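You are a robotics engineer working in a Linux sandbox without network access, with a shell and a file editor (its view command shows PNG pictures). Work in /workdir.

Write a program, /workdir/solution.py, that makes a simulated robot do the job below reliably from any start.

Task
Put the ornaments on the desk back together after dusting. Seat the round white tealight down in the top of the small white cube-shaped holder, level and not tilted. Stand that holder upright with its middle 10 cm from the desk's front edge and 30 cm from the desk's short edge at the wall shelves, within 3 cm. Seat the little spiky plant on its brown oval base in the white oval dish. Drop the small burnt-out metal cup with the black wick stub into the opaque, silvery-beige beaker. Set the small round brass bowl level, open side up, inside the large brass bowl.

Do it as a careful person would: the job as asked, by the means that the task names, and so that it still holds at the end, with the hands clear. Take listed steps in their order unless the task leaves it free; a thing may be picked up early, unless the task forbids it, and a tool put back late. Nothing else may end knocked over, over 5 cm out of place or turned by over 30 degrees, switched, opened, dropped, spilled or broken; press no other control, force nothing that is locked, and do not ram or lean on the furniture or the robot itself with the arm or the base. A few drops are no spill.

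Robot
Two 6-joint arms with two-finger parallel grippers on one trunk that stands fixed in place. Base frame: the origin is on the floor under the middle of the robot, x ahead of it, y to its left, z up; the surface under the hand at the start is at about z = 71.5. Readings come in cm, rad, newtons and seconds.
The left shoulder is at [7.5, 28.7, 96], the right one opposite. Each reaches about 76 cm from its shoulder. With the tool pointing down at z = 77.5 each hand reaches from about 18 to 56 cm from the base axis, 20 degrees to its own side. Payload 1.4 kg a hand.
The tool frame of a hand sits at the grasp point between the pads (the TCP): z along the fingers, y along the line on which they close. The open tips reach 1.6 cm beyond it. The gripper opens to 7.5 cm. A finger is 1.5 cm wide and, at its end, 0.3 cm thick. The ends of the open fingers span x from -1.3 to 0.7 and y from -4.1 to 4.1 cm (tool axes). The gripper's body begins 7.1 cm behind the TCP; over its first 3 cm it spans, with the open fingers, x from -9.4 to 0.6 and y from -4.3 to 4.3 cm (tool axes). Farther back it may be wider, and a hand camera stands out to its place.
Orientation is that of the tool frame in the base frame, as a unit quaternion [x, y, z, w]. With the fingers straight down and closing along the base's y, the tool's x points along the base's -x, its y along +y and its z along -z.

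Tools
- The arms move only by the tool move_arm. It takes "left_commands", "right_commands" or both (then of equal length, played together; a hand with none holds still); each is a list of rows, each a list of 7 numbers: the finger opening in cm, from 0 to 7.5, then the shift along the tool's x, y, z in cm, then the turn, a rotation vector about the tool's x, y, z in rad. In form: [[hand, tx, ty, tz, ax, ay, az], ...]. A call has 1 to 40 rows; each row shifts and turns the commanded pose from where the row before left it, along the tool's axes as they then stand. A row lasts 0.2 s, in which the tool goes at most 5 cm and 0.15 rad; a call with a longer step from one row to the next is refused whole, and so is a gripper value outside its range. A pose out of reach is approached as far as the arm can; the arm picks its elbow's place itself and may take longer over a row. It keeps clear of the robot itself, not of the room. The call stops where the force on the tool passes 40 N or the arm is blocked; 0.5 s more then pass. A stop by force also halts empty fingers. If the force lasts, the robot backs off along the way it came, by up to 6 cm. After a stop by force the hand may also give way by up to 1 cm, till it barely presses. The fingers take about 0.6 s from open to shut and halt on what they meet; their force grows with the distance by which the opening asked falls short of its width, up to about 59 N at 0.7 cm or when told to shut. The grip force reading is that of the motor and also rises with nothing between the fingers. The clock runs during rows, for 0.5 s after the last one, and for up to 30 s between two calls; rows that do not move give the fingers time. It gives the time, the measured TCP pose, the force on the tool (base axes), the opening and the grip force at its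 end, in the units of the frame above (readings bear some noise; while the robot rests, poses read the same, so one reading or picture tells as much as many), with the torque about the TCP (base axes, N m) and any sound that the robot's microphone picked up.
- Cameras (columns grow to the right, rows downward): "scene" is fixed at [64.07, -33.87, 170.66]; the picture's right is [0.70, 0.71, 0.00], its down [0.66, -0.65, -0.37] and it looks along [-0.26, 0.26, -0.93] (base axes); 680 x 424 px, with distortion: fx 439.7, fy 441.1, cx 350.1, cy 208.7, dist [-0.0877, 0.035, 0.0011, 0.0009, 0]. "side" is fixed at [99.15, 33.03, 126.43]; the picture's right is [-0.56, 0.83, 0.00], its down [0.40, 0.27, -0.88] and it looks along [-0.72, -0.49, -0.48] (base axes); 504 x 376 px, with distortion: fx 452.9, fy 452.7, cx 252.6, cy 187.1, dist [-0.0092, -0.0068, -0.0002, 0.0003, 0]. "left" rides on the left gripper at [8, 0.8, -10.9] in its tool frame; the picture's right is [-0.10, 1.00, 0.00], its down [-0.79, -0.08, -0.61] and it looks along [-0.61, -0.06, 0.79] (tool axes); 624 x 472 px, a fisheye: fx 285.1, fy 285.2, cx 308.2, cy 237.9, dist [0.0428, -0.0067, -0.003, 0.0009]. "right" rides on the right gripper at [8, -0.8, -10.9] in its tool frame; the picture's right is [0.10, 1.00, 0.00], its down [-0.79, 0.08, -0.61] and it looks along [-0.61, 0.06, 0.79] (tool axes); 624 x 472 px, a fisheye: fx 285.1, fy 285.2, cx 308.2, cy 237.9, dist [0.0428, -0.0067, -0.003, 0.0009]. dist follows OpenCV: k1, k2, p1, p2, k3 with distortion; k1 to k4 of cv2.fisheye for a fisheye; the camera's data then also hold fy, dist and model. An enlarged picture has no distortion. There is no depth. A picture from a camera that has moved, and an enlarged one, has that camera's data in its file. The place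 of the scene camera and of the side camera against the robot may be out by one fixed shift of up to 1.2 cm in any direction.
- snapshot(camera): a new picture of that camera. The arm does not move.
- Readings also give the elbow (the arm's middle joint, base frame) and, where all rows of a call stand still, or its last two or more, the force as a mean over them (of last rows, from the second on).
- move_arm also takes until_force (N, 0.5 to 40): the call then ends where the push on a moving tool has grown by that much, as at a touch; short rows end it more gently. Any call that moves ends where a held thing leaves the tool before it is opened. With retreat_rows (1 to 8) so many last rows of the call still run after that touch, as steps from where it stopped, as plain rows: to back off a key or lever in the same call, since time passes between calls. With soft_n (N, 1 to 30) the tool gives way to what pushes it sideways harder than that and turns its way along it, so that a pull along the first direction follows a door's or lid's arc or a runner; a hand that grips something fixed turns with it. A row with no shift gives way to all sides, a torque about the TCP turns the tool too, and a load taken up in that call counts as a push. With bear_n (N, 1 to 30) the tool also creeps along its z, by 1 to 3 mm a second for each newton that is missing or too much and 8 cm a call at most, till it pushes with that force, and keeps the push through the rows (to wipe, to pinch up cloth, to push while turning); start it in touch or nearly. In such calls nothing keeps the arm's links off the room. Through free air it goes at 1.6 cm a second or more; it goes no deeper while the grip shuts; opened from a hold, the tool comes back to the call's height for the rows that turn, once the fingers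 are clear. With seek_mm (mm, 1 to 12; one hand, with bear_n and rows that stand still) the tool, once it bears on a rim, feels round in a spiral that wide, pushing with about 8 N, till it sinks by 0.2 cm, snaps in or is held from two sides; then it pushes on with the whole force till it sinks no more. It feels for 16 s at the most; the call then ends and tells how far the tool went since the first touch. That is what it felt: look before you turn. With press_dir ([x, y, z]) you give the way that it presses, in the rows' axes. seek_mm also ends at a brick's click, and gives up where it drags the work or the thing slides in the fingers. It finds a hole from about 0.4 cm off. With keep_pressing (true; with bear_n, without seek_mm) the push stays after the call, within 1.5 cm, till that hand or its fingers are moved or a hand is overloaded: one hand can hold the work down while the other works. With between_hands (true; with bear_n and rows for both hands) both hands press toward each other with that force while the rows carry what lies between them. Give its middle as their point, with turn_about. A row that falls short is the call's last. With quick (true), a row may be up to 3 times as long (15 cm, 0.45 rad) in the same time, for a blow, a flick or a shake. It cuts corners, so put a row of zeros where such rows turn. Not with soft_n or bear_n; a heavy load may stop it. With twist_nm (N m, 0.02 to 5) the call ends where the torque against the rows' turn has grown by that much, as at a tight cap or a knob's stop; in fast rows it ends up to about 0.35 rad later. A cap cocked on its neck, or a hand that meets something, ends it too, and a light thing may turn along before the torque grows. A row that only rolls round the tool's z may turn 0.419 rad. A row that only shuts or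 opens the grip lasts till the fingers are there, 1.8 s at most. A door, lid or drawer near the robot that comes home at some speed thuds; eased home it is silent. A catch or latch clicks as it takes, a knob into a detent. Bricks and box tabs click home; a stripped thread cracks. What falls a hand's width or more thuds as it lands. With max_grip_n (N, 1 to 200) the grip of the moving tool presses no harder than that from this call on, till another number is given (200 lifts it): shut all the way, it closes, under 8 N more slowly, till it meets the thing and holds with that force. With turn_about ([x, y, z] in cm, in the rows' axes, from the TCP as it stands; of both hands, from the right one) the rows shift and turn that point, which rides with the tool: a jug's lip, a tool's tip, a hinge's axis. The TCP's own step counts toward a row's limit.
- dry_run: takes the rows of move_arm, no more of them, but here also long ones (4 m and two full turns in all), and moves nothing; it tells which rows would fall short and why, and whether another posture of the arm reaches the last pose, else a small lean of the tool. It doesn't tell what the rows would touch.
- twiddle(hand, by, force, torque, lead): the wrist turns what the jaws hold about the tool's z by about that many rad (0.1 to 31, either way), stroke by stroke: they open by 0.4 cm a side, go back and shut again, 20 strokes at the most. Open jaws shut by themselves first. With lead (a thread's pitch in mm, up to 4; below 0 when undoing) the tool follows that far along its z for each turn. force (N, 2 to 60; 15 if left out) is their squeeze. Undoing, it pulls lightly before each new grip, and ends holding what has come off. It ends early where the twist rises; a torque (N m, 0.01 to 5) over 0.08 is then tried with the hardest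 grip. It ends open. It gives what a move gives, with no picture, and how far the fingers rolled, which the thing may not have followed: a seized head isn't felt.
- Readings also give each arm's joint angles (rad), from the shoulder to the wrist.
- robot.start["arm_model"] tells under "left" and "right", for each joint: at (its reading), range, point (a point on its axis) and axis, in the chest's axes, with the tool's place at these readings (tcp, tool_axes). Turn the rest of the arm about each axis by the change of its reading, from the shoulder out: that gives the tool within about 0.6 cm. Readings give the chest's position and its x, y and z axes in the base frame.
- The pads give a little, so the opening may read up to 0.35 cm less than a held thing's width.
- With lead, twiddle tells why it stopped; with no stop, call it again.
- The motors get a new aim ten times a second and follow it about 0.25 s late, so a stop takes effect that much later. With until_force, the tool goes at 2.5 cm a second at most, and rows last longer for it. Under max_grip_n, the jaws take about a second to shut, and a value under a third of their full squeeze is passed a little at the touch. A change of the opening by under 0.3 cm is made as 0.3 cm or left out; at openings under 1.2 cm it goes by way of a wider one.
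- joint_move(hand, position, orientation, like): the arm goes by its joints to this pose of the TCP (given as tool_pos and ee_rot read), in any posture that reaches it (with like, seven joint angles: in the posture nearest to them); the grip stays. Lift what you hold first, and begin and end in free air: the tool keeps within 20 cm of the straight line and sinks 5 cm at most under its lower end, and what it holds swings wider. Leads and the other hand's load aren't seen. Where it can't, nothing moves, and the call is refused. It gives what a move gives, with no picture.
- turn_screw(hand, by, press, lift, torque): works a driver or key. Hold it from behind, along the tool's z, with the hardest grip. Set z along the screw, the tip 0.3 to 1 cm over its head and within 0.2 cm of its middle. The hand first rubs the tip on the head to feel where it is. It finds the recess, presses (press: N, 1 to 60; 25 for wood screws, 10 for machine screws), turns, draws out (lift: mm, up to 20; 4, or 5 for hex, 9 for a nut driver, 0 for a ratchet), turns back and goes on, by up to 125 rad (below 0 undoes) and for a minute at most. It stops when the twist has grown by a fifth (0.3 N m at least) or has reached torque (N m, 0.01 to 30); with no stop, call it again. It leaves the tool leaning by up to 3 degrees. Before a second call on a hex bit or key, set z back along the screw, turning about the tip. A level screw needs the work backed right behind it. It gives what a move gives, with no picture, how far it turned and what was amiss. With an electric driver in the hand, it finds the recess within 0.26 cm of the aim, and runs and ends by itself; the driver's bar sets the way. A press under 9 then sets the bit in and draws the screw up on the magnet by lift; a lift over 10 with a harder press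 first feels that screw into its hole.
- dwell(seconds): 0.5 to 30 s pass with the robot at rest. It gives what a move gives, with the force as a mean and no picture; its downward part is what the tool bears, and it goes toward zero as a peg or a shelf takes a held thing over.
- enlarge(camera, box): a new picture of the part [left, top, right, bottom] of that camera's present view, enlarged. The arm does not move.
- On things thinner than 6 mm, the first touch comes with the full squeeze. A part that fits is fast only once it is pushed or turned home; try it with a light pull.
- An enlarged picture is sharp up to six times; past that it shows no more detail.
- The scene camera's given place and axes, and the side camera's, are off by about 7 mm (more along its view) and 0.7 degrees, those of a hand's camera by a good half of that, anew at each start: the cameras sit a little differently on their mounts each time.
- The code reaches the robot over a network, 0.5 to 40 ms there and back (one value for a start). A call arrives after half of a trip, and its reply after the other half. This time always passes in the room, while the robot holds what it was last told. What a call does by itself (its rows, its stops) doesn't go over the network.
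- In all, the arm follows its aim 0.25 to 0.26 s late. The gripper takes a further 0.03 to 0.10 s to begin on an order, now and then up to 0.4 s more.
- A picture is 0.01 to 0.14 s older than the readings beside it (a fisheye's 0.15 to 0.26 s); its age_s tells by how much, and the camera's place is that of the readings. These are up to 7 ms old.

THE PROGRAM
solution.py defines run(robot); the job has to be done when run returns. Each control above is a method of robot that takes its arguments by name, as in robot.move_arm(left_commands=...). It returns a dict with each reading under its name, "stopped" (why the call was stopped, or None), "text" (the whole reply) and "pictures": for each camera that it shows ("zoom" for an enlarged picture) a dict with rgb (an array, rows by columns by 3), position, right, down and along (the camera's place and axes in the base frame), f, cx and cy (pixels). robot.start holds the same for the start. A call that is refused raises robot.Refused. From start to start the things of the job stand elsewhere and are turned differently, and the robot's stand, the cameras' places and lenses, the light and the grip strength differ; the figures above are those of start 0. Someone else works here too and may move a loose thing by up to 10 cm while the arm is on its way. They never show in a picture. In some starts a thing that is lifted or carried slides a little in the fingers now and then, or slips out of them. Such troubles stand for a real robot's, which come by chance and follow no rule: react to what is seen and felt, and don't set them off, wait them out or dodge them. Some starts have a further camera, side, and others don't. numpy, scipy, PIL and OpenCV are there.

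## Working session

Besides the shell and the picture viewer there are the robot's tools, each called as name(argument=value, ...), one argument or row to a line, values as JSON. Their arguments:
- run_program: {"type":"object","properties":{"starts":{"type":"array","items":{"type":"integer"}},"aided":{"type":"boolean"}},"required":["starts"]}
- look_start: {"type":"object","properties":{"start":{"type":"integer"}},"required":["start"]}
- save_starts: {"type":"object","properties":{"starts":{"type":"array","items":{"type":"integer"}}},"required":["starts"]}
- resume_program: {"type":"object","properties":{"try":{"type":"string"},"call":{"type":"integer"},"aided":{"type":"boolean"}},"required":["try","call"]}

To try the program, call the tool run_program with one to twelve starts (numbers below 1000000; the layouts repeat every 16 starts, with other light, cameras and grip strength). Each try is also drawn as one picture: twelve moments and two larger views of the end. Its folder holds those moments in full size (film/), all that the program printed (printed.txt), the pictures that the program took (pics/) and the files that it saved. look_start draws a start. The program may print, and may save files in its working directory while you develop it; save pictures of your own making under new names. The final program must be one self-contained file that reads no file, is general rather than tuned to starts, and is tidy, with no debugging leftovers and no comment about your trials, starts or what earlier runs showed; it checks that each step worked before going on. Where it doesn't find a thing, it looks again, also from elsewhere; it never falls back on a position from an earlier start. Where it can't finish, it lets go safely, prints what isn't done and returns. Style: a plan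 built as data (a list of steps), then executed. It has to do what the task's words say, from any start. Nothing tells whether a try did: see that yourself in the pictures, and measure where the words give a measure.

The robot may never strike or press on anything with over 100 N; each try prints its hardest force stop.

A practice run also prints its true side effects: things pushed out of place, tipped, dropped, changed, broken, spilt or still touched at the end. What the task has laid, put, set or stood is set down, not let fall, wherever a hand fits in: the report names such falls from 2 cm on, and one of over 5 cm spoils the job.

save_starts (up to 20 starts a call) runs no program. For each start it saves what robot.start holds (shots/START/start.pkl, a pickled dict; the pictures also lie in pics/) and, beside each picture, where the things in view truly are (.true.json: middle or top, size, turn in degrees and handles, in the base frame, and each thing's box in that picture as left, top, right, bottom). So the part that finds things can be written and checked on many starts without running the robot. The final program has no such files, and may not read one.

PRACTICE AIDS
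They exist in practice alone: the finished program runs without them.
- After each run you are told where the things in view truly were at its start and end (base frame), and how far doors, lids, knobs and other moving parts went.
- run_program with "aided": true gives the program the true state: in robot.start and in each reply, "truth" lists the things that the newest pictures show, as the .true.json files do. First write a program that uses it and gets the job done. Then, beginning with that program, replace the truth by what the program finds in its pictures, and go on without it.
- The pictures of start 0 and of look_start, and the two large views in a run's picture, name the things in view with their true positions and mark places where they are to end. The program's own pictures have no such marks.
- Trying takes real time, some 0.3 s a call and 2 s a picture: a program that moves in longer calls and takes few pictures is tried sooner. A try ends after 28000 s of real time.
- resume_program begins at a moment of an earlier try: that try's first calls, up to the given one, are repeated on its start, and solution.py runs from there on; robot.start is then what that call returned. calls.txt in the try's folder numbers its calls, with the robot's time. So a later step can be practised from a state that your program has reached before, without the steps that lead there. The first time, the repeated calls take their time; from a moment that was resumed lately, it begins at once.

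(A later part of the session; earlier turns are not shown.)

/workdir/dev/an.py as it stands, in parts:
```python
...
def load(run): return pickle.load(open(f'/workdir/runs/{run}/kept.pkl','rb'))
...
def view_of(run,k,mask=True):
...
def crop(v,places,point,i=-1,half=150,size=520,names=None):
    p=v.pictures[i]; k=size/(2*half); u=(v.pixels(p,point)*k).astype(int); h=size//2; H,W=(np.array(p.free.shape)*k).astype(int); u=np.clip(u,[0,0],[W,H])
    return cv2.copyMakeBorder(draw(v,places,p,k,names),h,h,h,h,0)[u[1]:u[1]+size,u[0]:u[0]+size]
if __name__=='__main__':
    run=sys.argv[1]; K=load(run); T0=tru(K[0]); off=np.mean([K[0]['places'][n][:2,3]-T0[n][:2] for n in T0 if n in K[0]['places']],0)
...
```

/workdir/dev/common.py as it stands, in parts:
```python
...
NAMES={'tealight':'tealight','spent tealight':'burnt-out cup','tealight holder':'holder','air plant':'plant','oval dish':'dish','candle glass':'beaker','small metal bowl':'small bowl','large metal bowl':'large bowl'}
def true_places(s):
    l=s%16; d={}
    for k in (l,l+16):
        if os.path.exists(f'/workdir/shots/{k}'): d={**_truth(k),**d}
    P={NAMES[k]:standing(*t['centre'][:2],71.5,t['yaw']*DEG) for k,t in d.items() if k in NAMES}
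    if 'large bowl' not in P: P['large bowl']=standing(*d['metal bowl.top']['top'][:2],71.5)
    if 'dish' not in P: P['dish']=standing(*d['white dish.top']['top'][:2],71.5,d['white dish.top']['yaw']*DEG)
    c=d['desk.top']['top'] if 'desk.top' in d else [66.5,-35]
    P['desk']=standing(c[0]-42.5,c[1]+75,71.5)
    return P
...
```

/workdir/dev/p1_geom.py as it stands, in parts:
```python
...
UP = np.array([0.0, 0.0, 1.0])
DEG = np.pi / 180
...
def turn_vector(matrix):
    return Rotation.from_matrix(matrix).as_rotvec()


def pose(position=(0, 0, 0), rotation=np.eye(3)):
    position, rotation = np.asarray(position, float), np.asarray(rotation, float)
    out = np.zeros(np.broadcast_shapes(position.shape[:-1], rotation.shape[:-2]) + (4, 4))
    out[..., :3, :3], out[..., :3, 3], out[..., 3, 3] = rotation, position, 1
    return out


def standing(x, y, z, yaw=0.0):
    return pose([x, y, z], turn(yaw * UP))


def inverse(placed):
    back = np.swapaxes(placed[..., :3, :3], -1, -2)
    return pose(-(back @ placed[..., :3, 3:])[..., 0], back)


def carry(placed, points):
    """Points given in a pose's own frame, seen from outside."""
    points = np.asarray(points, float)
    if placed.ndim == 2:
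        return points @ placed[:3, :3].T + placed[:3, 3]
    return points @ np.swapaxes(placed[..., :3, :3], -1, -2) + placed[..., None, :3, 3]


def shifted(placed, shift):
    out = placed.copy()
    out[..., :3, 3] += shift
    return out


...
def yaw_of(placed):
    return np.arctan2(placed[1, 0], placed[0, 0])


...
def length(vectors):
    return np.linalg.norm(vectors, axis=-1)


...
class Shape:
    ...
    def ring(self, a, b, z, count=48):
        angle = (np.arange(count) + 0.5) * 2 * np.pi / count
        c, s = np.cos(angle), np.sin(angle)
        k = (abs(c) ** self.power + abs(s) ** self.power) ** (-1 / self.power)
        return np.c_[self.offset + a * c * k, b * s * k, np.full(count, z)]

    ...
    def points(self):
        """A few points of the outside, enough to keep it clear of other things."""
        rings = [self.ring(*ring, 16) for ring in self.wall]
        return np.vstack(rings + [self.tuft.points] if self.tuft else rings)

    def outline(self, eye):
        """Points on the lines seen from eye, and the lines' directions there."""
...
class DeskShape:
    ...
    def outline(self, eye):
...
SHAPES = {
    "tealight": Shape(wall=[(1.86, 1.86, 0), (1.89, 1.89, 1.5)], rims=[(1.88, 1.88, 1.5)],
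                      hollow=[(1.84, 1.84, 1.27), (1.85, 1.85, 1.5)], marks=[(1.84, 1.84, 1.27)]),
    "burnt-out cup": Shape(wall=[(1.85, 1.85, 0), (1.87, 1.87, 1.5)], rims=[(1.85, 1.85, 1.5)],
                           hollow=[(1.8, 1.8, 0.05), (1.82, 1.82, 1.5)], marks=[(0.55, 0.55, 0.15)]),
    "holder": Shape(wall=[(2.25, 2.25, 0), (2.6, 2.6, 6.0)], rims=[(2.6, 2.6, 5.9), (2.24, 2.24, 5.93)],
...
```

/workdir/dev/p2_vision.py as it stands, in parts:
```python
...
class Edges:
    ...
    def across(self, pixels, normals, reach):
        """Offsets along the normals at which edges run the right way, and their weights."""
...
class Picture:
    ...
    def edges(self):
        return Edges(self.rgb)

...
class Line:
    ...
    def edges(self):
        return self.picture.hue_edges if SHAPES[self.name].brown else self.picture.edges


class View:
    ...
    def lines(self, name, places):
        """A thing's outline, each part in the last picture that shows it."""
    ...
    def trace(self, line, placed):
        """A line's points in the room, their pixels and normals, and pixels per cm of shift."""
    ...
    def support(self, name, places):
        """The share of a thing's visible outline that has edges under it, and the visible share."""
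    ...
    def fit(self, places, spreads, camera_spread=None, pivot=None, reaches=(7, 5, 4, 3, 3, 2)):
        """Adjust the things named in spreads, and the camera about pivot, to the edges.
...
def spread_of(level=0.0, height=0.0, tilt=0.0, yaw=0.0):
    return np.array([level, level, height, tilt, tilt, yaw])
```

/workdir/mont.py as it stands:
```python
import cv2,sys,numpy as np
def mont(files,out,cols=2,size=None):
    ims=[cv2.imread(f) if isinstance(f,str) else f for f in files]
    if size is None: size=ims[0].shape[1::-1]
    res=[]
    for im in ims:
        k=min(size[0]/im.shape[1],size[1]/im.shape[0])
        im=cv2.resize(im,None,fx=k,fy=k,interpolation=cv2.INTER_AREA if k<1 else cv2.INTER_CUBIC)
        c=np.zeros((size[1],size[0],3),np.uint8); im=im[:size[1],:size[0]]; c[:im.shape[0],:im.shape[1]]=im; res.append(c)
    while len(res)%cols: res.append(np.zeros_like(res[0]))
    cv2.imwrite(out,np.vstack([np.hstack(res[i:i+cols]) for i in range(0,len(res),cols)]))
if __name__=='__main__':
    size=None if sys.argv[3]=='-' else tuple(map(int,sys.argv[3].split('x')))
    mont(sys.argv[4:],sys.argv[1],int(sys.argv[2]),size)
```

```bash
cd /workdir && cat runs/007_start3/log.txt | cut -c1-190 | head -120
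```

```text
   m1 l n=17 g=7.5 d=[-6.37 37.76 -2.04] pos=[17.96, 51.93, 102.04] F=[-1.3, -3.1, -1.6] gap=7.5 gf=0.1  
   m2 r n=18 g=7.5 d=[-12.56 -39.21   0.79] pos=[17.88, -51.83, 101.98] F=[-2.0, 3.1, -2.8] gap=7.5 gf=0.1  
#9 8s survey large bowl 0.79 [ 57.45 -24.12  71.5 ] yaw -0 tilt 0.0
#9 8s survey small bowl 0.93 [ 34.82 -23.91  71.5 ] yaw 0 tilt 0.0
#9 8s survey dish 0.78 [49.1  19.85 71.5 ] yaw 90 tilt 0.0
#9 8s survey beaker 0.89 [49.31 -3.2  71.5 ] yaw -0 tilt 0.0
#9 8s survey holder 0.95 [36.45 -5.2  71.5 ] yaw 84 tilt 0.0
#9 8s survey plant 0.69 [35.89 20.7  71.5 ] yaw 154 tilt 0.0
#9 8s survey burnt-out cup 0.82 [ 30.44 -11.74  71.5 ] yaw 0 tilt 0.0
#9 8s survey tealight 0.83 [31.27  4.38 71.5 ] yaw 0 tilt 0.0
#9 8s grip right 0 9.11
   m10 r n=1 g=7.5 d=[0. 0. 0.] pos=[17.88, -51.86, 102.0] F=[-1.3, 2.8, -2.2] gap=7.5 gf=0.0  
   m11 r n=36 g=7.5 d=[-24.99  20.18  19.46] pos=[31.63, 4.33, 83.31] F=[-1.1, -2.1, 1.7] gap=7.5 gf=0.1  
#12 22s locate [0.64 0.72] {desk:0.73 dish:0.89 holde:0.87 plant:0.49 burnt:0.82 teali:0.70}
#12 22s drift [-0.66 -0.23 -0.17] [0.66 1.22 2.79] tool [30.97  4.1  83.14]
   m13 r n=6 g=5.8 d=[ 0.06 -0.41  4.7 ] pos=[31.73, 4.46, 78.22] F=[-2.1, -1.4, 1.5] gap=5.79 gf=0.0  
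   m14 r n=2 g=5.8 d=[-0.02 -0.27 -0.4 ] pos=[31.87, 4.62, 78.38] F=[-2.0, -2.7, -0.1] gap=5.79 gf=0.0  
#15 26s locate [0.71 0.71] {desk:0.86 dish:0.91 holde:0.79 plant:0.39 burnt:0.85 teali:0.72}
#15 26s drift [-0.68 -0.3  -0.29] [0.41 0.96 2.84] tool [31.19  4.32 78.09]
#15 26s close_in None [0.02 0.16 0.36] 0.28
   m16 r n=6 g=5.8 d=[-0.09 -0.14  4.14] pos=[32.15, 5.17, 74.73] F=[-0.9, 0.3, 1.9] gap=5.79 gf=0.2  
   m17 r n=2 g=5.8 d=[0.03 0.47 0.49] pos=[31.93, 4.79, 74.21] F=[-0.7, 0.5, 1.2] gap=5.79 gf=0.0  
#18 30s locate [0.57 0.58] {holde:0.80 plant:0.27 burnt:0.81 teali:0.59}
#18 30s find_near plant 0.31 [35.87 19.96 71.5 ] yaw 146 tilt 0.0
#19 30s drift [-0.71 -0.25 -0.29] [0.15 0.44 3.1 ] tool [31.22  4.54 73.92]
#19 30s close_in None [-0.04  0.01  0.03] 0.80
   m20 r n=1 g=0.0 d=[0. 0. 0.] pos=[31.87, 4.7, 74.14] F=[-0.7, -1.4, 0.5] gap=3.69 gf=14.4  
#20 33s closed 3.69
#21 33s locate [0.54 0.52 0.57] {holde:0.79 plant:0.37 burnt:0.72 teali:0.48}
#22 33s drift [-0.67 -0.18 -0.31] [ 0.08 -0.01  3.15] tool [31.2   4.52 73.83]
   m23 r n=7 g=0.0 d=[ 0.06 -0.02 -3.  ] pos=[31.57, 4.13, 75.87] F=[1.5, 0.4, -1.8] gap=3.69 gf=14.5  
#24 35s locate [0.66 0.66] {desk:0.75 holde:0.78 plant:0.44 burnt:0.79}
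#24 35s load tealight 0.63 0.66 [ 0.2  -0.    1.97] yaw -37 tilt 179.7
#24 35s drift [-0.75 -0.32 -0.47] [0.33 0.68 2.91] tool [30.82  3.81 75.4 ]
   m25 r n=40 g=0.0 d=[ 1.44 -5.73 -6.85] pos=[36.72, -4.86, 83.06] F=[3.6, 3.0, -1.6] gap=3.69 gf=14.0  
   m26 r n=1 g=0.0 d=[0. 0. 0.] pos=[36.72, -4.87, 83.06] F=[4.0, 3.1, -0.7] gap=3.69 gf=14.1  
#27 45s locate [0.65 0.65] {desk:0.84 small:0.69 dish:0.70 beake:0.69 holde:0.53 burnt:0.63}
#27 45s load tealight 0.77 0.66 [ 0.33 -0.03  1.73] yaw -37 tilt 178.9
#27 45s drift [-0.99 -0.27  0.05] [1.11 0.49 3.14] tool [35.73 -5.14 83.11]
   m28 r n=4 g=0.0 d=[-0.74  0.61  2.46] pos=[37.43, -5.22, 81.36] F=[-3.2, -1.8, 0.1] gap=3.69 gf=13.2  
   m29 r n=2 g=0.0 d=[-0.05  0.21  0.75] pos=[37.81, -5.24, 80.59] F=[-3.3, -1.4, 0.9] gap=3.69 gf=14.4  
   m30 r n=2 g=0.0 d=[ 0.16 -0.11 -0.02] pos=[37.79, -5.19, 80.59] F=[-1.2, -0.3, -0.1] gap=3.69 gf=13.2  
   m31 r n=2 g=0.0 d=[ 0.1  -0.12 -0.02] pos=[37.75, -5.14, 80.59] F=[1.6, 1.5, 0.9] gap=3.69 gf=14.5  
   m32 r n=2 g=0.0 d=[ 0.04 -0.11 -0.02] pos=[37.68, -5.21, 80.6] F=[-0.9, -0.7, 0.3] gap=3.69 gf=13.6  
#33 51s locate [0.68 0.69] {small:0.78 dish:0.67 beake:0.69 holde:0.56 burnt:0.73}
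#34 51s load tealight 0.79 0.65 [ 0.35 -0.    1.68] yaw -37 tilt 178.0
#34 51s drift [-0.82 -0.36  0.  ] [1.08 0.28 3.17] tool [36.86 -5.57 80.6 ]
#34 51s close_in None [-0.22  0.12  0.1 ] 2.48
   m35 r n=2 g=0.0 d=[ 0.22 -0.13 -0.1 ] pos=[37.18, -5.38, 79.88] F=[3.5, 1.9, -1.2] gap=3.69 gf=14.3  
   m36 r n=2 g=0.0 d=[ 0.09  0.39 -0.82] pos=[37.65, -5.02, 80.87] F=[2.1, 0.8, -0.9] gap=3.69 gf=14.2  
   m37 r n=2 g=0.0 d=[ 0.04 -0.2   0.17] pos=[37.36, -5.17, 80.79] F=[0.2, -1.8, -0.2] gap=3.69 gf=14.5  
   m38 r n=2 g=0.0 d=[0.02 0.13 0.1 ] pos=[37.44, -5.0, 80.79] F=[-1.2, -1.2, -0.9] gap=3.69 gf=13.9  
   m39 r n=2 g=0.0 d=[-0.08 -0.03  0.09] pos=[37.44, -4.99, 80.81] F=[0.2, 0.6, -0.5] gap=3.69 gf=13.6  
   m40 r n=2 g=0.0 d=[-0.09 -0.04  0.11] pos=[37.4, -5.11, 80.81] F=[-3.1, -1.2, -1.4] gap=3.69 gf=13.5  
#41 56s locate [0.67 0.67] {small:0.78 dish:0.69 beake:0.70 holde:0.55 burnt:0.66}
#42 56s load tealight 0.82 0.65 [ 0.36 -0.    1.68] yaw -37 tilt 177.9
#42 56s drift [-0.8  -0.33  0.09] [1.05 0.6  3.24] tool [36.6  -5.44 80.9 ]
#42 56s close_in None [ 0.04  0.03 -0.19] 0.74
   m43 r n=2 g=0.0 d=[0.   0.05 0.2 ] pos=[37.47, -5.02, 80.8] F=[-1.4, -0.8, 1.1] gap=3.69 gf=15.0  
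   m44 r n=2 g=0.0 d=[-0.04 -0.06  0.18] pos=[37.64, -4.96, 80.72] F=[3.8, 1.7, 0.0] gap=3.69 gf=13.8  
   m45 r n=2 g=0.0 d=[-0.01 -0.24  0.1 ] pos=[37.65, -5.03, 80.7] F=[0.1, 0.6, 0.4] gap=3.69 gf=13.7  
   m46 r n=2 g=0.0 d=[ 0.06 -0.21  0.08] pos=[37.42, -5.12, 80.63] F=[-1.0, -0.3, 1.0] gap=3.69 gf=13.8  
#47 60s locate [0.68 0.68] {small:0.77 dish:0.69 beake:0.71 holde:0.57 burnt:0.68}
#48 60s load tealight 0.81 0.65 [ 0.36 -0.    1.67] yaw -37 tilt 177.9
#48 60s drift [-0.83 -0.46  0.1 ] [1.43 0.45 3.27] tool [36.59 -5.58 80.73]
#48 60s close_in None [ 0.06  0.08 -0.03] 1.42
   m49 r n=3 g=0.0 d=[0.06 0.04 1.43] pos=[37.43, -5.1, 79.38] F=[0.0, -0.9, 1.3] gap=3.69 gf=14.3  
   m50 r n=2 g=0.0 d=[0.02 0.07 0.18] pos=[37.28, -5.17, 79.1] F=[-3.9, -2.9, 1.2] gap=3.69 gf=13.7  
   m51 r n=2 g=0.0 d=[-0.    0.24 -0.1 ] pos=[37.51, -5.16, 79.11] F=[0.3, -0.6, -0.1] gap=3.69 gf=13.6  
   m52 r n=2 g=0.0 d=[ 0.11  0.04 -0.09] pos=[37.58, -4.96, 79.13] F=[0.5, -0.6, 0.9] gap=3.69 gf=14.0  
   m53 r n=2 g=0.0 d=[-0.02 -0.13 -0.08] pos=[37.52, -5.02, 79.05] F=[2.5, 1.0, 0.1] gap=3.69 gf=13.8  
   m54 r n=2 g=0.0 d=[-0.   -0.04 -0.15] pos=[37.53, -5.03, 79.05] F=[3.5, 1.6, 0.6] gap=3.69 gf=14.3  
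#55 67s locate [0.74 0.75] {desk:0.81 small:0.82 dish:0.60 beake:0.71 holde:0.66 burnt:0.82}
#56 67s load tealight 0.84 0.64 [ 0.36 -0.    1.67] yaw -37 tilt 178.1
#56 67s drift [-0.77 -0.46  0.1 ] [1.29 0.92 3.08] tool [36.76 -5.49 79.15]
#56 67s close_in None [-0.09  0.02  0.14] 0.27
   m57 r n=2 g=0.0 d=[ 0.06 -0.06 -0.14] pos=[37.51, -5.0, 79.08] F=[3.4, 2.6, -2.1] gap=3.69 gf=14.1  
   m58 r n=2 g=0.0 d=[ 0.03 -0.06 -0.11] pos=[37.39, -5.0, 79.06] F=[4.4, 1.2, -0.4] gap=3.69 gf=13.6  
   m59 r n=2 g=0.0 d=[-0.04  0.04 -0.13] pos=[37.27, -5.04, 79.07] F=[2.0, 0.2, -1.1] gap=3.69 gf=13.8  
   m60 r n=2 g=0.0 d=[-0.07  0.16 -0.12] pos=[37.39, -5.0, 79.21] F=[4.1, 2.4, -1.6] gap=3.69 gf=13.8  
#61 71s locate [0.74 0.74] {desk:0.85 small:0.88 dish:0.60 beake:0.71 holde:0.66 burnt:0.77}
#62 71s load tealight 0.83 0.65 [ 0.36 -0.    1.66] yaw -37 tilt 178.0
#62 71s drift [-0.83 -0.46  0.05] [0.87 0.8  3.22] tool [36.56 -5.46 79.26]
#62 71s close_in None [0.07 0.01 0.04] 0.51
   m63 r n=1 g=5.0 d=[0. 0. 0.] pos=[37.43, -4.99, 79.2] F=[1.8, 1.7, -1.4] gap=5.0 gf=0.0  
   m64 r n=9 g=5.0 d=[-0.15  0.06 -5.5 ] pos=[37.04, -5.21, 84.33] F=[-0.3, 0.8, -2.4] gap=5.0 gf=0.0  
   m65 r n=1 g=7.5 d=[0. 0. 0.] pos=[37.07, -5.19, 84.43] F=[1.0, -0.2, -1.5] gap=7.49 gf=0.0  
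#66 75s locate [0.72 0.72] {small:0.77 dish:0.71 beake:0.72 holde:0.71 burnt:0.68}
#67 75s drift [-0.77 -0.28 -0.06] [0.68 0.53 2.61] tool [36.3  -5.47 84.37]
#67 75s inspect 0.86 1.00 [0.19 0.16 0.05]
   m68 r n=21 g=7.5 d=[-32.17 -39.1  -17.35] pos=[17.9, -51.54, 102.21] F=[-1.3, 4.2, -3.5] gap=7.49 gf=0.1  
#75 80s survey large bowl 0.80 [ 57.45 -24.12  71.5 ] yaw -0 tilt 0.0
#75 80s survey small bowl 0.93 [ 34.82 -23.91  71.5 ] yaw 0 tilt 0.0
#75 80s survey dish 0.77 [49.09 19.86 71.5 ] yaw 90 tilt 0.0
#75 80s survey beaker 0.89 [49.31 -3.2  71.5 ] yaw -0 tilt 0.0
#75 80s survey holder 0.94 [36.09 -5.48 71.5 ] yaw 83 tilt 0.0
#75 80s survey plant 0.69 [35.88 20.7  71.5 ] yaw 154 tilt 0.0
#75 80s survey burnt-out cup 0.82 [ 30.44 -11.74  71.5 ] yaw 0 tilt 0.0
#75 80s survey tealight 0.46 [64.78 -0.6  71.5 ] yaw -0 tilt 0.0
#75 80s grip left 1 8.56
   m76 l n=1 g=7.5 d=[0. 0. 0.] pos=[17.97, 52.08, 102.11] F=[0.7, -1.3, -0.4] gap=7.5 gf=0.0  
   m77 l n=30 g=7.5 d=[-21.58 -35.88  20.66] pos=[36.33, -5.01, 85.54] F=[-2.6, 3.2, -0.1] gap=7.5 gf=0.1  
#78 93s locate [0.64 0.78] {large:0.75 small:0.88 beake:0.74 holde:0.76 burnt:0.75}
#78 93s drift [-0.45  0.38 -0.18] [0.91 1.62 1.63] tool [35.88 -4.63 85.36]
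   m79 l n=6 g=7.2 d=[0.48 0.33 4.45] pos=[36.72, -5.51, 81.48] F=[-0.6, 0.7, 1.3] gap=7.2 gf=0.1  
   m80 l n=2 g=7.2 d=[ 0.24 -0.16  0.37] pos=[36.52, -5.36, 81.02] F=[0.2, 0.7, 1.4] gap=7.2 gf=0.1  
#81 96s locate [0.75 0.75] {large:0.83 small:0.82 beake:0.77 holde:0.63 burnt:0.69}
#81 96s drift [-0.43  0.45 -0.22] [0.88 1.53 1.76] tool [36.09 -4.91 80.8 ]
#81 96s close_in None [ 0.06 -0.08  0.09] 0.56
   m82 l n=6 g=7.2 d=[0.7  0.08 4.35] pos=[36.65, -5.54, 76.51] F=[0.7, 1.0, 1.2] gap=7.2 gf=0.0  
#83 99s locate [0.78 0.78] {large:0.84 beake:0.80 holde:0.66}
#83 99s drift [-0.4   0.41 -0.28] [0.62 1.56 1.95] tool [36.25 -5.13 76.23]
#83 99s close_in None [-0.04  0.04  0.17] 0.44
   m84 l n=1 g=0.0 d=[0. 0. 0.] pos=[36.63, -5.47, 76.34] F=[-3.4, 4.1, 1.3] gap=5.04 gf=17.5  
#84 102s closed 5.04
#85 102s locate [0.78 0.78] {large:0.80 beake:0.81 holde:0.64}
#85 102s drift [-0.43  0.41 -0.25] [0.64 1.58 1.76] tool [36.2  -5.06 76.09]
   m86 l n=7 g=0.0 d=[-0.53  0.   -2.95] pos=[36.13, -4.92, 77.69] F=[3.8, -1.8, -4.2] gap=5.04 gf=16.9  
#87 104s locate [0.81 0.80] {large:0.74 beake:0.78}
#87 104s load holder 0.62 0.49 [0.12 0.07 4.63] yaw -0 tilt 170.6
```

```bash
cd /workdir && python - <<'E'
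import pickle
k=pickle.load(open('runs/007_start3/kept.pkl','rb'))
seen={}
for q in k:
    for t in q['truth'] or []: seen[(t['name'],'centre' in t)]=t
for t in seen.values(): print(t)
E
cd dev && python an.py 007_start3 | cut -c1-140; python an.py 008_start12 | cut -c1-140
```

```text
{'name': 'tealight', 'centre': [38.9, 10.0, 76.1], 'size': [3.8, 3.8, 1.7], 'yaw': -15.0, 'tilt': 0, 'foot_top_z': [75.3, 77.0]}
{'name': 'tealight holder', 'top': [38.8, 9.9, 75.3], 'size': [3.8, 3.8], 'yaw': -120.0}
{'name': 'tealight holder', 'centre': [38.8, 9.9, 74.5], 'size': [5.2, 5.2, 6.0], 'yaw': -120.0, 'tilt': 0, 'foot_top_z': [71.5, 77.5]}
{'name': 'desk', 'top': [71.5, -35.0, 71.5], 'size': [146.0, 82.0], 'yaw': -90.0}
{'name': 'air plant', 'centre': [50.2, 20.5, 77.8], 'size': [10.8, 5.8, 11.5], 'yaw': -88.0, 'tilt': 0, 'foot_top_z': [72.1, 83.6]}
{'name': 'white dish', 'top': [50.0, 20.0, 72.1], 'size': [10.0, 5.5], 'yaw': -90.0}
{'name': 'spent tealight', 'centre': [49.7, -3.1, 73.1], 'size': [3.8, 3.7, 1.5], 'yaw': 125.0, 'tilt': 0, 'foot_top_z': [72.3, 73.8]}
{'name': 'candle glass', 'centre': [49.9, -3.0, 76.2], 'size': [8.6, 8.4, 9.5], 'yaw': -80.0, 'tilt': 0, 'foot_top_z': [71.5, 81.0]}
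{'name': 'small metal bowl', 'centre': [58.3, -24.0, 74.6], 'size': [15.4, 15.0, 5.3], 'yaw': -35.0, 'tilt': 0, 'foot_top_z': [71.9, 77.2]}
{'name': 'metal bowl', 'top': [58.0, -24.0, 71.9], 'size': [7.6, 7.6], 'yaw': -90.0}
{'name': 'timer dial', 'centre': [40.4, -76.6, 75.9], 'handles': [[40.4, -76.6, 76.0]], 'moves': 'turns', 'axis': [0.0, 0.0, -1.0], 'pivot': [40.4, -76.6, 75.0], 'now': 0.0, 'shut_open': [0.0, 270.0]}
{'name': 'oval dish', 'centre': [50.0, 20.0, 74.3], 'size': [19.7, 10.6, 5.5], 'yaw': -90.0, 'tilt': 0, 'foot_top_z': [71.5, 77.0]}
{'name': 'massage ball', 'centre': [66.0, 7.0, 75.2], 'size': [6.3, 6.3, 6.3], 'yaw': -90.0, 'tilt': 0, 'foot_top_z': [72.1, 78.4]}
{'name': 'ball tray', 'centre': [66.0, 3.0, 73.0], 'size': [18.0, 11.0, 3.0], 'yaw': -90.0, 'tilt': 0, 'foot_top_z': [71.5, 74.5]}
{'name': 'large metal bowl', 'centre': [58.0, -24.0, 75.2], 'size': [21.6, 21.1, 7.5], 'yaw': -90.0, 'tilt': 0, 'foot_top_z': [71.5, 79.0]}
{'name': 'dumbbell', 'centre': [69.0, 20.0, 74.1], 'size': [16.8, 5.8, 5.2], 'yaw': 5.0, 'tilt': 0, 'foot_top_z': [71.5, 76.7], 'handles': [[69.0, 20.0, 74.1]]}
{'name': 'resistance tube grip', 'centre': [74.8, 9.6, 72.8], 'size': [11.8, 2.6, 2.6], 'yaw': -90.0, 'tilt': 0, 'foot_top_z': [71.5, 74.1]}
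{'name': 'hourglass', 'centre': [73.5, -30.5, 77.7], 'size': [5.6, 5.6, 12.5], 'yaw': -90.0, 'tilt': 0, 'foot_top_z': [71.5, 84.0]}
{'name': 'tumbler', 'centre': [85.0, -26.0, 76.1], 'size': [8.0, 7.8, 9.2], 'yaw': -90.0, 'tilt': 0, 'foot_top_z': [71.5, 80.7]}
{'name': 'face cloth', 'centre': [71.1, -52.1, 71.8], 'corners': [[85.7, -67.3, 71.8], [85.9, -37.1, 71.8], [55.6, -36.3, 71.8], [55.3, -66.5, 71.8]], 'top_z': 72.0, 'own_corners': [[55.6, -36.3, 71.8], [55.3, -66.5, 71.8], [85.7, -67.3, 71.8], [85.9, -37.1, 71.8]], 'lies_open': 1.0}
{'name': 'resistance tube', 'centre': [83.8, -4.3, 72.1], 'corners': [[92.2, -17.8, 72.0], [85.9, 14.6, 72.0], [81.7, 14.6, 72.0], [75.4, -17.8, 72.0]], 'top_z': 72.8}
24 tealig err [-0.08 -0.17  0.34] tilt 1.8 2.0 held [ 0.2  -0.    1.97] read-true z 2.77 1
27 tealig err [-0.1   0.15  0.48] tilt 2.3 1.0 held [ 0.33 -0.03  1.73] read-true z 2.16 1
34 tealig err [-0.14  0.14  0.51] tilt 2.4 1.0 held [ 0.35 -0.    1.68] read-true z 2.2 2
42 tealig err [-0.16  0.08  0.62] tilt 0.4 2.0 held [ 0.36 -0.    1.68] read-true z 2.21 2
48 tealig err [-0.15  0.14  0.65] tilt 0.4 2.0 held [ 0.36 -0.    1.67] read-true z 2.23 2
56 tealig err [-0.12  0.18  0.68] tilt 0.3 2.0 held [ 0.36 -0.    1.67] read-true z 2.25 2
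62 tealig err [-0.17  0.18  0.69] tilt 0.4 3.0 held [ 0.36 -0.    1.66] read-true z 2.31 2
87 holder err [ 0.05 -0.21 -0.03] tilt 1.4 2.0 held [0.12 0.07 4.63] read-true z 5.09 1
89 holder err [-0.15  0.11  0.18] tilt 1.9 0.0 held [0.17 0.08 4.38] read-true z 4.59 1
92 holder err [-0.02  0.27  0.42] tilt 0.7 2.0 held [0.23 0.09 4.3 ] read-true z 4.69 1
95 holder err [-0.01  0.3   0.46] tilt 0.3 2.0 held [0.24 0.08 4.28] read-true z 4.78 1
97 holder err [-0.02  0.23  0.37] tilt 0.2 2.0 held [0.2  0.08 4.31] read-true z 4.69 1
99 holder err [-0.01  0.2   0.35] tilt 0.5 2.0 held [0.2  0.08 4.3 ] read-true z 4.62 1
101 holder err [0.02 0.21 0.36] tilt 1.2 1.0 held [0.14 0.09 4.26] read-true z 4.49 1
124 plant err [-0.09 -0.06  0.13] tilt 2.8 1.0 held [-0.63 -0.05  4.61] read-true z 4.62 1
126 plant err [0.34 0.01 0.15] tilt 1.2 2.0 held [-0.56 -0.05  4.59] read-true z 4.61 1
128 plant err [-0.08 -0.22  0.14] tilt 0.7 2.0 held [-0.51 -0.04  4.54] read-true z 4.51 1
133 plant err [-0.06 -0.19  0.27] tilt 0.3 2.0 held [-0.49 -0.04  4.48] read-true z 4.6 1
135 plant err [ 0.12 -0.13  0.38] tilt 1.0 3.0 held [-0.49 -0.04  4.48] read-true z 4.67 1
137 plant err [ 0.02 -0.18  0.41] tilt 1.0 3.0 held [-0.44 -0.02  4.47] read-true z 4.64 1
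172 burnt- err [ 0.03 -0.13 -0.04] tilt 0.5 0.0 held [0.33 0.   2.27] read-true z 1.96 1
174 burnt- err [ 0.18  0.11 -0.09] tilt 0.8 1.0 held [0.39 0.02 2.18] read-true z 2.13 1
177 burnt- err [ 0.15  0.09 -0.09] tilt 0.4 1.0 held [0.4  0.03 2.16] read-true z 2.11 1
179 burnt- err [0.15 0.06 0.04] tilt 0.5 0.0 held [0.43 0.02 2.11] read-true z 2.12 1
205 small  err [-0.05  0.13  0.78] tilt 4.0 4.0 held [ 1.2  -4.44  7.74] read-true z 6.63 1
207 small  err [-0.29  0.01  0.46] tilt 0.8 1.0 held [ 1.29 -4.25  7.58] read-true z 5.57 1
212 small  err [-0.24  0.08  0.16] tilt 1.3 1.0 held [ 1.17 -4.35  7.63] read-true z 5.49 1
217 small  err [0.04 0.12 0.18] tilt 0.6 1.0 held [ 1.09 -4.46  7.8 ] read-true z 5.49 1
219 small  err [0.21 0.24 0.02] tilt 1.4 1.0 held [ 0.96 -4.53  7.99] read-true z 5.38 1
31 tealig err [-0.17  0.39  0.38] tilt 2.1 2.0 held [ 0.09 -0.    2.5 ] read-true z 3.42 1
33 tealig err [ 0.08 -0.14  0.52] tilt 3.5 4.0 held [ 0.06 -0.01  2.6 ] read-true z 2.99 1
38 tealig err [ 0.03 -0.12  0.4 ] tilt 1.9 2.0 held [0.05 0.04 2.55] read-true z 2.89 2
43 tealig err [ 0.12 -0.16  0.43] tilt 0.8 0.0 held [0.08 0.04 2.51] read-true z 2.8 2
69 holder err [-0.22 -0.09  0.3 ] tilt 2.5 2.0 held [1.17 0.   4.12] read-true z 4.47 1
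71 holder err [ 0.13 -0.12  0.42] tilt 2.0 3.0 held [ 1.03 -0.06  4.33] read-true z 4.6 1
74 holder err [-0.02 -0.1   0.36] tilt 1.0 1.0 held [ 1.05 -0.13  4.32] read-true z 4.58 1
76 holder err [ 0.07 -0.04  0.11] tilt 1.5 1.0 held [ 1.   -0.07  4.35] read-true z 4.5 1
102 plant err [-0.2   0.26 -0.1 ] tilt 4.5 1.0 held [ 1.86 -0.07  4.29] read-true z 3.87 1
104 plant err [ 0.23 -0.29 -0.1 ] tilt 1.8 3.0 held [ 1.9  -0.12  4.25] read-true z 4.1 1
106 plant err [ 0.23 -0.52 -0.06] tilt 0.3 4.0 held [ 1.9  -0.12  4.25] read-true z 4.14 1
108 plant err [ 0.2  -0.57  0.01] tilt 0.4 4.0 held [ 1.9  -0.12  4.25] read-true z 4.16 1
134 burnt- err [0.3  0.01 0.08] tilt 0.7 0.0 held [0.44 0.01 1.93] read-true z 1.52 1
136 burnt- err [0.11 0.06 0.04] tilt 1.0 1.0 held [ 0.47 -0.02  1.9 ] read-true z 1.71 1
138 burnt- err [ 0.1  -0.03  0.05] tilt 0.9 1.0 held [ 0.49 -0.01  1.89] read-true z 1.72 1
143 burnt- err [0.07 0.09 0.03] tilt 0.9 1.0 held [0.44 0.01 1.95] read-true z 1.74 1
170 small  err [-0.25  0.39  0.93] tilt 4.1 5.0 held [ 0.38 -4.49  7.75] read-true z 6.47 1
172 small  err [-0.13  0.07  0.45] tilt 0.9 2.0 held [ 0.35 -4.48  7.64] read-true z 5.41 1
176 small  err [-0.2   0.04  0.33] tilt 1.5 2.0 held [ 0.43 -4.42  7.68] read-true z 5.47 1
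178 small  err [-0.21  0.    0.03] tilt 0.3 0.0 held [ 0.42 -4.39  7.66] read-true z 4.89 1
```

```bash
cd /workdir/dev && cat > ba.py <<'E'
from an import *
import copy
FIT=['tealight','burnt-out cup','holder','plant','dish','beaker','small bowl','large bowl']
def params(sh):
    P=[]
    oval=sh.wall[-1][0]!=sh.wall[-1][1]
    for grp in ('wall','rims','marks'):
        for i in range(len(getattr(sh,grp))):
            P+= [(grp,i,'a'),(grp,i,'b')] if oval else [(grp,i,'r')]
            if grp!='wall' or i==0: P.append((grp,i,'z'))
    return P
def lab_outline(sh,eye):
    pts,tan=sh.outline(eye); P=params(sh); J=np.zeros((len(pts),3,len(P)))
    # label by geometry
    rings=[('wall',0,sh.wall[0])]+[('rims',i,r) for i,r in enumerate(sh.rims)]+[('marks',i,r) for i,r in enumerate(sh.marks)]
    lab=np.full(len(pts),-1)
    for j,(g,i,r) in enumerate(rings):
        R=sh.ring(*r); d=length(pts[:,None]-R).min(1); lab[(d<1e-9)&(lab<0)]=j
    wa,wb,wz=np.transpose(sh.wall)
    for n,p in enumerate(pts):
        if lab[n]>=0:
            g,i,r=rings[lab[n]]; W={(g,i):1.0}; a,b=r[:2]
            if (g,i,'z') in P: J[n,2,P.index((g,i,'z'))]=1
        else:
            W={('wall',i):np.interp(p[2],wz,np.eye(len(wz))[i]) for i in range(len(wz))}; a,b=np.interp(p[2],wz,wa),np.interp(p[2],wz,wb)
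        for (g,i),w in W.items():
            if (g,i,'r') in P: J[n,:2,P.index((g,i,'r'))]=w*np.array([(p[0]-sh.offset)/a,p[1]/b])
            else: J[n,0,P.index((g,i,'a'))]=w*(p[0]-sh.offset)/a; J[n,1,P.index((g,i,'b'))]=w*p[1]/b
    return pts,J
def apply(name,d):
    sh=SHAPES[name]; new={g:[list(r) for r in getattr(sh,g)] for g in ('wall','rims','marks')}
    for (g,i,w),x in zip(params(sh),d):
        for c in {'r':(0,1),'a':(0,),'b':(1,),'z':(2,)}[w]: new[g][i][c]+=x
    import dataclasses
    SHAPES[name]=dataclasses.replace(sh,**{g:[tuple(r) for r in v] for g,v in new.items()})
def prep(run):
    K=load(run); s=int(run.split('start')[1]); desk=true_places(s)['desk']; out=[]
    for k in K:
        if not k['arm'] or not k['truth']: continue
        T={NAMES[t['name']]:t for t in k['truth'] if t['name'] in NAMES and 'centre' in t}
        pl=dict(k['places']); a=k['arm']
        for m,h in a['load'].items(): pl[m]=a['tool']@h
        com=[n for n in T if n in pl and n not in a['load'] and n!='plant']
        if not com: continue
        off=np.r_[np.median([np.array(T[n]['centre'][:2])-pl[n][:2,3] for n in com],0),0]
        v=view_of(run,k); v.camera=shifted(v.camera,off); pl={n:shifted(p,off) for n,p in pl.items()}; free={}
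        for n,t in T.items():
            if n not in pl: continue
            sh=SHAPES[n]; h=(t['size'][2])/2
            if n in a['load'] or t['tilt']>0:
                R=pl[n][:3,:3]; pl[n]=pose(np.array(t['centre'])-R[:,2]*h,R); free[n]=np.r_[.04,.04,.04,2*DEG,2*DEG,2*DEG*bool(sh.symmetry)]
                if n=='plant': free[n][:2]=.15
            else:
                y=t['yaw']*DEG
                if sh.symmetry: y=y+np.round((yaw_of(pl[n])-y)/sh.symmetry)*sh.symmetry
                pl[n]=standing(*t['centre'][:2],t['foot_top_z'][0],y); free[n]=spread_of(.04 if sh.radius<4 else .08,0,0,.5*DEG*bool(sh.symmetry))
        pl['desk']=desk; free['desk']=np.zeros(6)
        for p in v.pictures:
            p.edges; p.hue_edges if 'plant' in free else 0
        out.append((run,k['n'],v,pl,free,list(a['load'])))
        yield out.pop()
def normal(v,pl0,free,reach):
    pl=dict(pl0); piv=v.camera[:3,3]+10*v.camera[:3,2]
    v.fit(pl,free,spread_of(.5,.5,1*DEG,1*DEG),piv,reaches=(6,4,3,3))
    sl={}; n0=6+6*len(free)
    for n in FIT: sl[n]=slice(n0,n0+len(params(SHAPES[n]))); n0=sl[n].stop
    H=np.zeros((n0,n0)); g=np.zeros(n0); sup={}
    for i,n in enumerate(free):
        if n!='desk': pts,J=lab_outline(SHAPES[n],carry(inverse(pl[n]),v.camera[:3,3]))
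        tot=bk=0
        for l in v.lines(n,pl):
            P,px,nr,slope=v.trace(l,pl[n]); push=(nr[:,None]@slope)[:,0]; row=np.zeros((len(P),n0))
            row[:,:6]=-np.c_[push,np.cross(P-piv,push)]; row[:,6+6*i:12+6*i]=np.c_[push,np.cross(P-pl[n][:3,3],push)]
            if n!='desk':
                idx=length(l.points[:,None]-pts).argmin(1); row[:,sl[n]]=((push@pl[n][:3,:3])[:,None]@J[idx])[:,0]
            o,w=l.edges.across(px,nr,reach); pull=w*np.exp(-.5*(o/(.45*reach))**2); mass=pull.sum(1)+1e-9
            wt=.3*l.weights*mass/(mass+.2); r=(pull*o).sum(1)/mass
            H+=(row.T*wt)@row; g+=(row.T*wt)@r
        sup[n]=v.support(n,pl)
        d=np.r_[pl[n][:3,3]-pl0[n][:3,3],turn_vector(pl[n][:3,:3]@pl0[n][:3,:3].T)]; st=1/np.maximum(free[n],1e-5)**2
        H[6+6*i:12+6*i,6+6*i:12+6*i]+=np.diag(st); g[6+6*i:12+6*i]-=st*d
    m=6+6*len(free); H[:6,:6]+=np.eye(6)*1e-3
    A=np.linalg.solve(H[:m,:m],np.c_[H[:m,m:],g[:m]])
    return H[m:,m:]-H[m:,:m]@A[:,:-1], g[m:]-H[m:,:m]@A[:,-1], sup
if __name__=='__main__':
    runs=sys.argv[2:]
    for it in range(int(sys.argv[1])):
        H=g=0; S={}
        for run in runs:
            for j,(r,n,v,pl,free,ld) in enumerate(prep(run)):
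                if j%2!=it%2: continue
                h,gg,sup=normal(v,pl,free,5 if it<3 else 4); H=H+h; g=g+gg
                for m,(b,s) in sup.items():
                    if s>.3: S.setdefault(m,[]).append(b)
        d=1.5*np.linalg.solve(H+np.eye(len(g))/.04**2,g); i=0
        print(it,{m[:6]:round(np.mean(x),3) for m,x in S.items()},flush=True)
        for n in FIT:
            c=len(params(SHAPES[n])); apply(n,d[i:i+c]); i+=c
    for n in FIT: print(n,*[f"{g}={[tuple(round(float(x),2) for x in r) for r in getattr(SHAPES[n],g)]}" for g in ('wall','rims','marks')])
E
time timeout 570 python ba.py 8 007_start3 008_start12 008_start5 008_start8
```

```text
Traceback (most recent call last):
  File "/workdir/dev/ba.py", line 90, in <module>
    for j,(r,n,v,pl,free,ld) in enumerate(prep(run)):
                                ~~~~~~~~~^^^^^^^^^^^
  File "/workdir/dev/ba.py", line 37, in prep
    K=load(run); s=int(run.split('start')[1]); desk=true_places(s)['desk']; out=[]
                                                    ~~~~~~~~~~~^^^
  File "/workdir/dev/common.py", line 13, in true_places
    if 'large bowl' not in P: P['large bowl']=standing(*d['metal bowl.top']['top'][:2],71.5)
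                                                        ~^^^^^^^^^^^^^^^^^^
KeyError: 'metal bowl.top'

real	0m0.312s
user	0m0.477s
sys	0m0.016s
```

```bash
cd /workdir && cat tools_truth.py; sed -i "s#_truth(k),#_truth(k),#" dev/common.py; time timeout 570 python dev/ba.py 8 007_start3 008_start12 008_start5 008_start8
```

```text
import json,glob,pickle,sys
def truth(s):
    d={}
    for f in sorted(glob.glob(f'shots/{s}/pics/*.true.json')):
        for t in json.load(open(f))['things']:
            k=t['name']+('' if 'centre' in t else '.top')
            d.setdefault(k,t)
    return d
if __name__=='__main__':
  for s in range(20):
    d=truth(s); st=pickle.load(open(f'shots/{s}/start.pkl','rb'))
    print('---',s,list(st['pictures']),st['left_tool_pos'],st['right_tool_pos'],st['pictures']['scene']['position'],st['pictures']['scene']['f'],st['pictures']['scene']['rgb'].shape,st['pictures']['left']['rgb'].shape, st['chest position'])
    for k,t in sorted(d.items()):
        if k.endswith('.top') and k!='desk.top': continue
        print('  ',k.ljust(20),t.get('centre',t.get('top')),t['size'],t['yaw'],t.get('tilt'))
0 {'tealig': np.float64(0.646), 'holder': np.float64(0.683), 'plant': np.float64(0.398), 'burnt-': np.float64(0.808), 'dish': np.float64(0.628), 'desk': np.float64(0.807), 'beaker': np.float64(0.735), 'small ': np.float64(0.803), 'large ': np.float64(0.799)}
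1 {'tealig': np.float64(0.709), 'holder': np.float64(0.708), 'plant': np.float64(0.467), 'burnt-': np.float64(0.771), 'dish': np.float64(0.681), 'desk': np.float64(0.791), 'beaker': np.float64(0.739), 'small ': np.float64(0.799), 'large ': np.float64(0.813)}
2 {'tealig': np.float64(0.675), 'holder': np.float64(0.712), 'plant': np.float64(0.453), 'burnt-': np.float64(0.813), 'dish': np.float64(0.708), 'desk': np.float64(0.803), 'beaker': np.float64(0.735), 'small ': np.float64(0.818), 'large ': np.float64(0.799)}
3 {'tealig': np.float64(0.663), 'holder': np.float64(0.706), 'plant': np.float64(0.485), 'burnt-': np.float64(0.742), 'dish': np.float64(0.722), 'desk': np.float64(0.807), 'beaker': np.float64(0.756), 'small ': np.float64(0.789), 'large ': np.float64(0.814)}
4 {'tealig': np.float64(0.646), 'holder': np.float64(0.714), 'plant': np.float64(0.457), 'burnt-': np.float64(0.786), 'dish': np.float64(0.722), 'desk': np.float64(0.811), 'beaker': np.float64(0.773), 'small ': np.float64(0.809), 'large ': np.float64(0.785)}
5 {'tealig': np.float64(0.649), 'holder': np.float64(0.703), 'plant': np.float64(0.493), 'burnt-': np.float64(0.715), 'dish': np.float64(0.747), 'desk': np.float64(0.808), 'beaker': np.float64(0.776), 'small ': np.float64(0.776), 'large ': np.float64(0.823)}
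6 {'tealig': np.float64(0.626), 'holder': np.float64(0.704), 'plant': np.float64(0.458), 'burnt-': np.float64(0.769), 'dish': np.float64(0.747), 'desk': np.float64(0.817), 'beaker': np.float64(0.787), 'small ': np.float64(0.807), 'large ': np.float64(0.785)}
7 {'tealig': np.float64(0.645), 'holder': np.float64(0.7), 'plant': np.float64(0.494), 'burnt-': np.float64(0.702), 'dish': np.float64(0.758), 'desk': np.float64(0.808), 'beaker': np.float64(0.776), 'small ': np.float64(0.784), 'large ': np.float64(0.806)}
tealight wall=[(1.89, 1.89, 0.39), (1.88, 1.88, 1.5)] rims=[(1.88, 1.88, 1.96)] marks=[(1.82, 1.82, 1.52)]
burnt-out cup wall=[(1.84, 1.84, 0.34), (1.84, 1.84, 1.5)] rims=[(1.83, 1.83, 1.83)] marks=[(0.58, 0.58, 0.46)]
holder wall=[(2.31, 2.31, 0.4), (2.63, 2.63, 6.0)] rims=[(2.55, 2.55, 6.2), (2.24, 2.24, 6.25)] marks=[(2.09, 2.09, 4.33)]
plant wall=[(3.24, 1.63, 0.37), (4.44, 2.53, 1.5), (5.06, 2.68, 3.0), (5.21, 2.85, 4.5), (5.09, 2.72, 5.6), (2.32, 1.13, 6.5), (0.17, 0.02, 7.0)] rims=[] marks=[]
dish wall=[(6.79, 3.77, 0.82), (8.09, 4.6, 2.0), (9.58, 5.35, 4.0), (9.74, 5.26, 5.45)] rims=[(9.75, 5.29, 5.82), (9.74, 5.29, 5.82)] marks=[]
beaker wall=[(3.53, 3.53, 0.79), (4.0, 4.0, 1.5), (4.14, 4.14, 4.0), (4.16, 4.16, 7.0), (3.97, 3.97, 9.5)] rims=[(3.71, 3.71, 9.86), (3.71, 3.71, 9.86)] marks=[]
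small bowl wall=[(2.99, 2.99, 0.35), (4.99, 4.99, 1.3), (6.25, 6.25, 2.7), (7.03, 7.03, 4.0), (7.54, 7.54, 5.35)] rims=[(7.59, 7.59, 5.59)] marks=[]
large bowl wall=[(3.92, 3.92, 0.44), (7.04, 7.04, 1.8), (8.91, 8.91, 3.8), (9.99, 9.99, 5.7), (10.57, 10.57, 7.5)] rims=[(10.65, 10.65, 7.84)] marks=[]
real	3m27.894s
user	5m7.281s
sys	0m1.776s
```

```bash
cd /workdir && cat > dev/t14.py <<'E'
from ba import *
run=sys.argv[1]; name=sys.argv[2]; want=[int(x) for x in sys.argv[3:]]; ims=[]
K={k['n']:k for k in load(run)}
for r,n,v,pl,free,ld in prep(run):
    if n not in want: continue
    k=K[n]; v0=view_of(run,k); p0=dict(k['places'])
    for m,h in k['arm']['load'].items(): p0[m]=k['arm']['tool']@h
    half=(200 if len(v.pictures)>1 else 80) if SHAPES[name].radius<4 else 230
    ims.append(crop(v0,p0,p0[name][:3,3]+UP,half=half,size=620))
    v.fit(pl,free,spread_of(.5,.5,1*DEG,1*DEG),v.camera[:3,3]+10*v.camera[:3,2],reaches=(6,4,3,3))
    print(n,'camera z',v0.camera[2,3],v.camera[2,3],'thing z',p0[name][2,3],pl[name][2,3])
    ims.append(crop(v,pl,pl[name][:3,3]+UP,half=half,size=620))
mont(ims,'pics/a.png',2)
E
python dev/t14.py 007_start3 tealight 34 62
```

```text
34 camera z 91.37210989133258 91.47366747074695 thing z 78.91485149364743 78.44537684937433
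62 camera z 89.9280436452057 89.94365413917407 thing z 77.58598461133246 77.0240516470866
```

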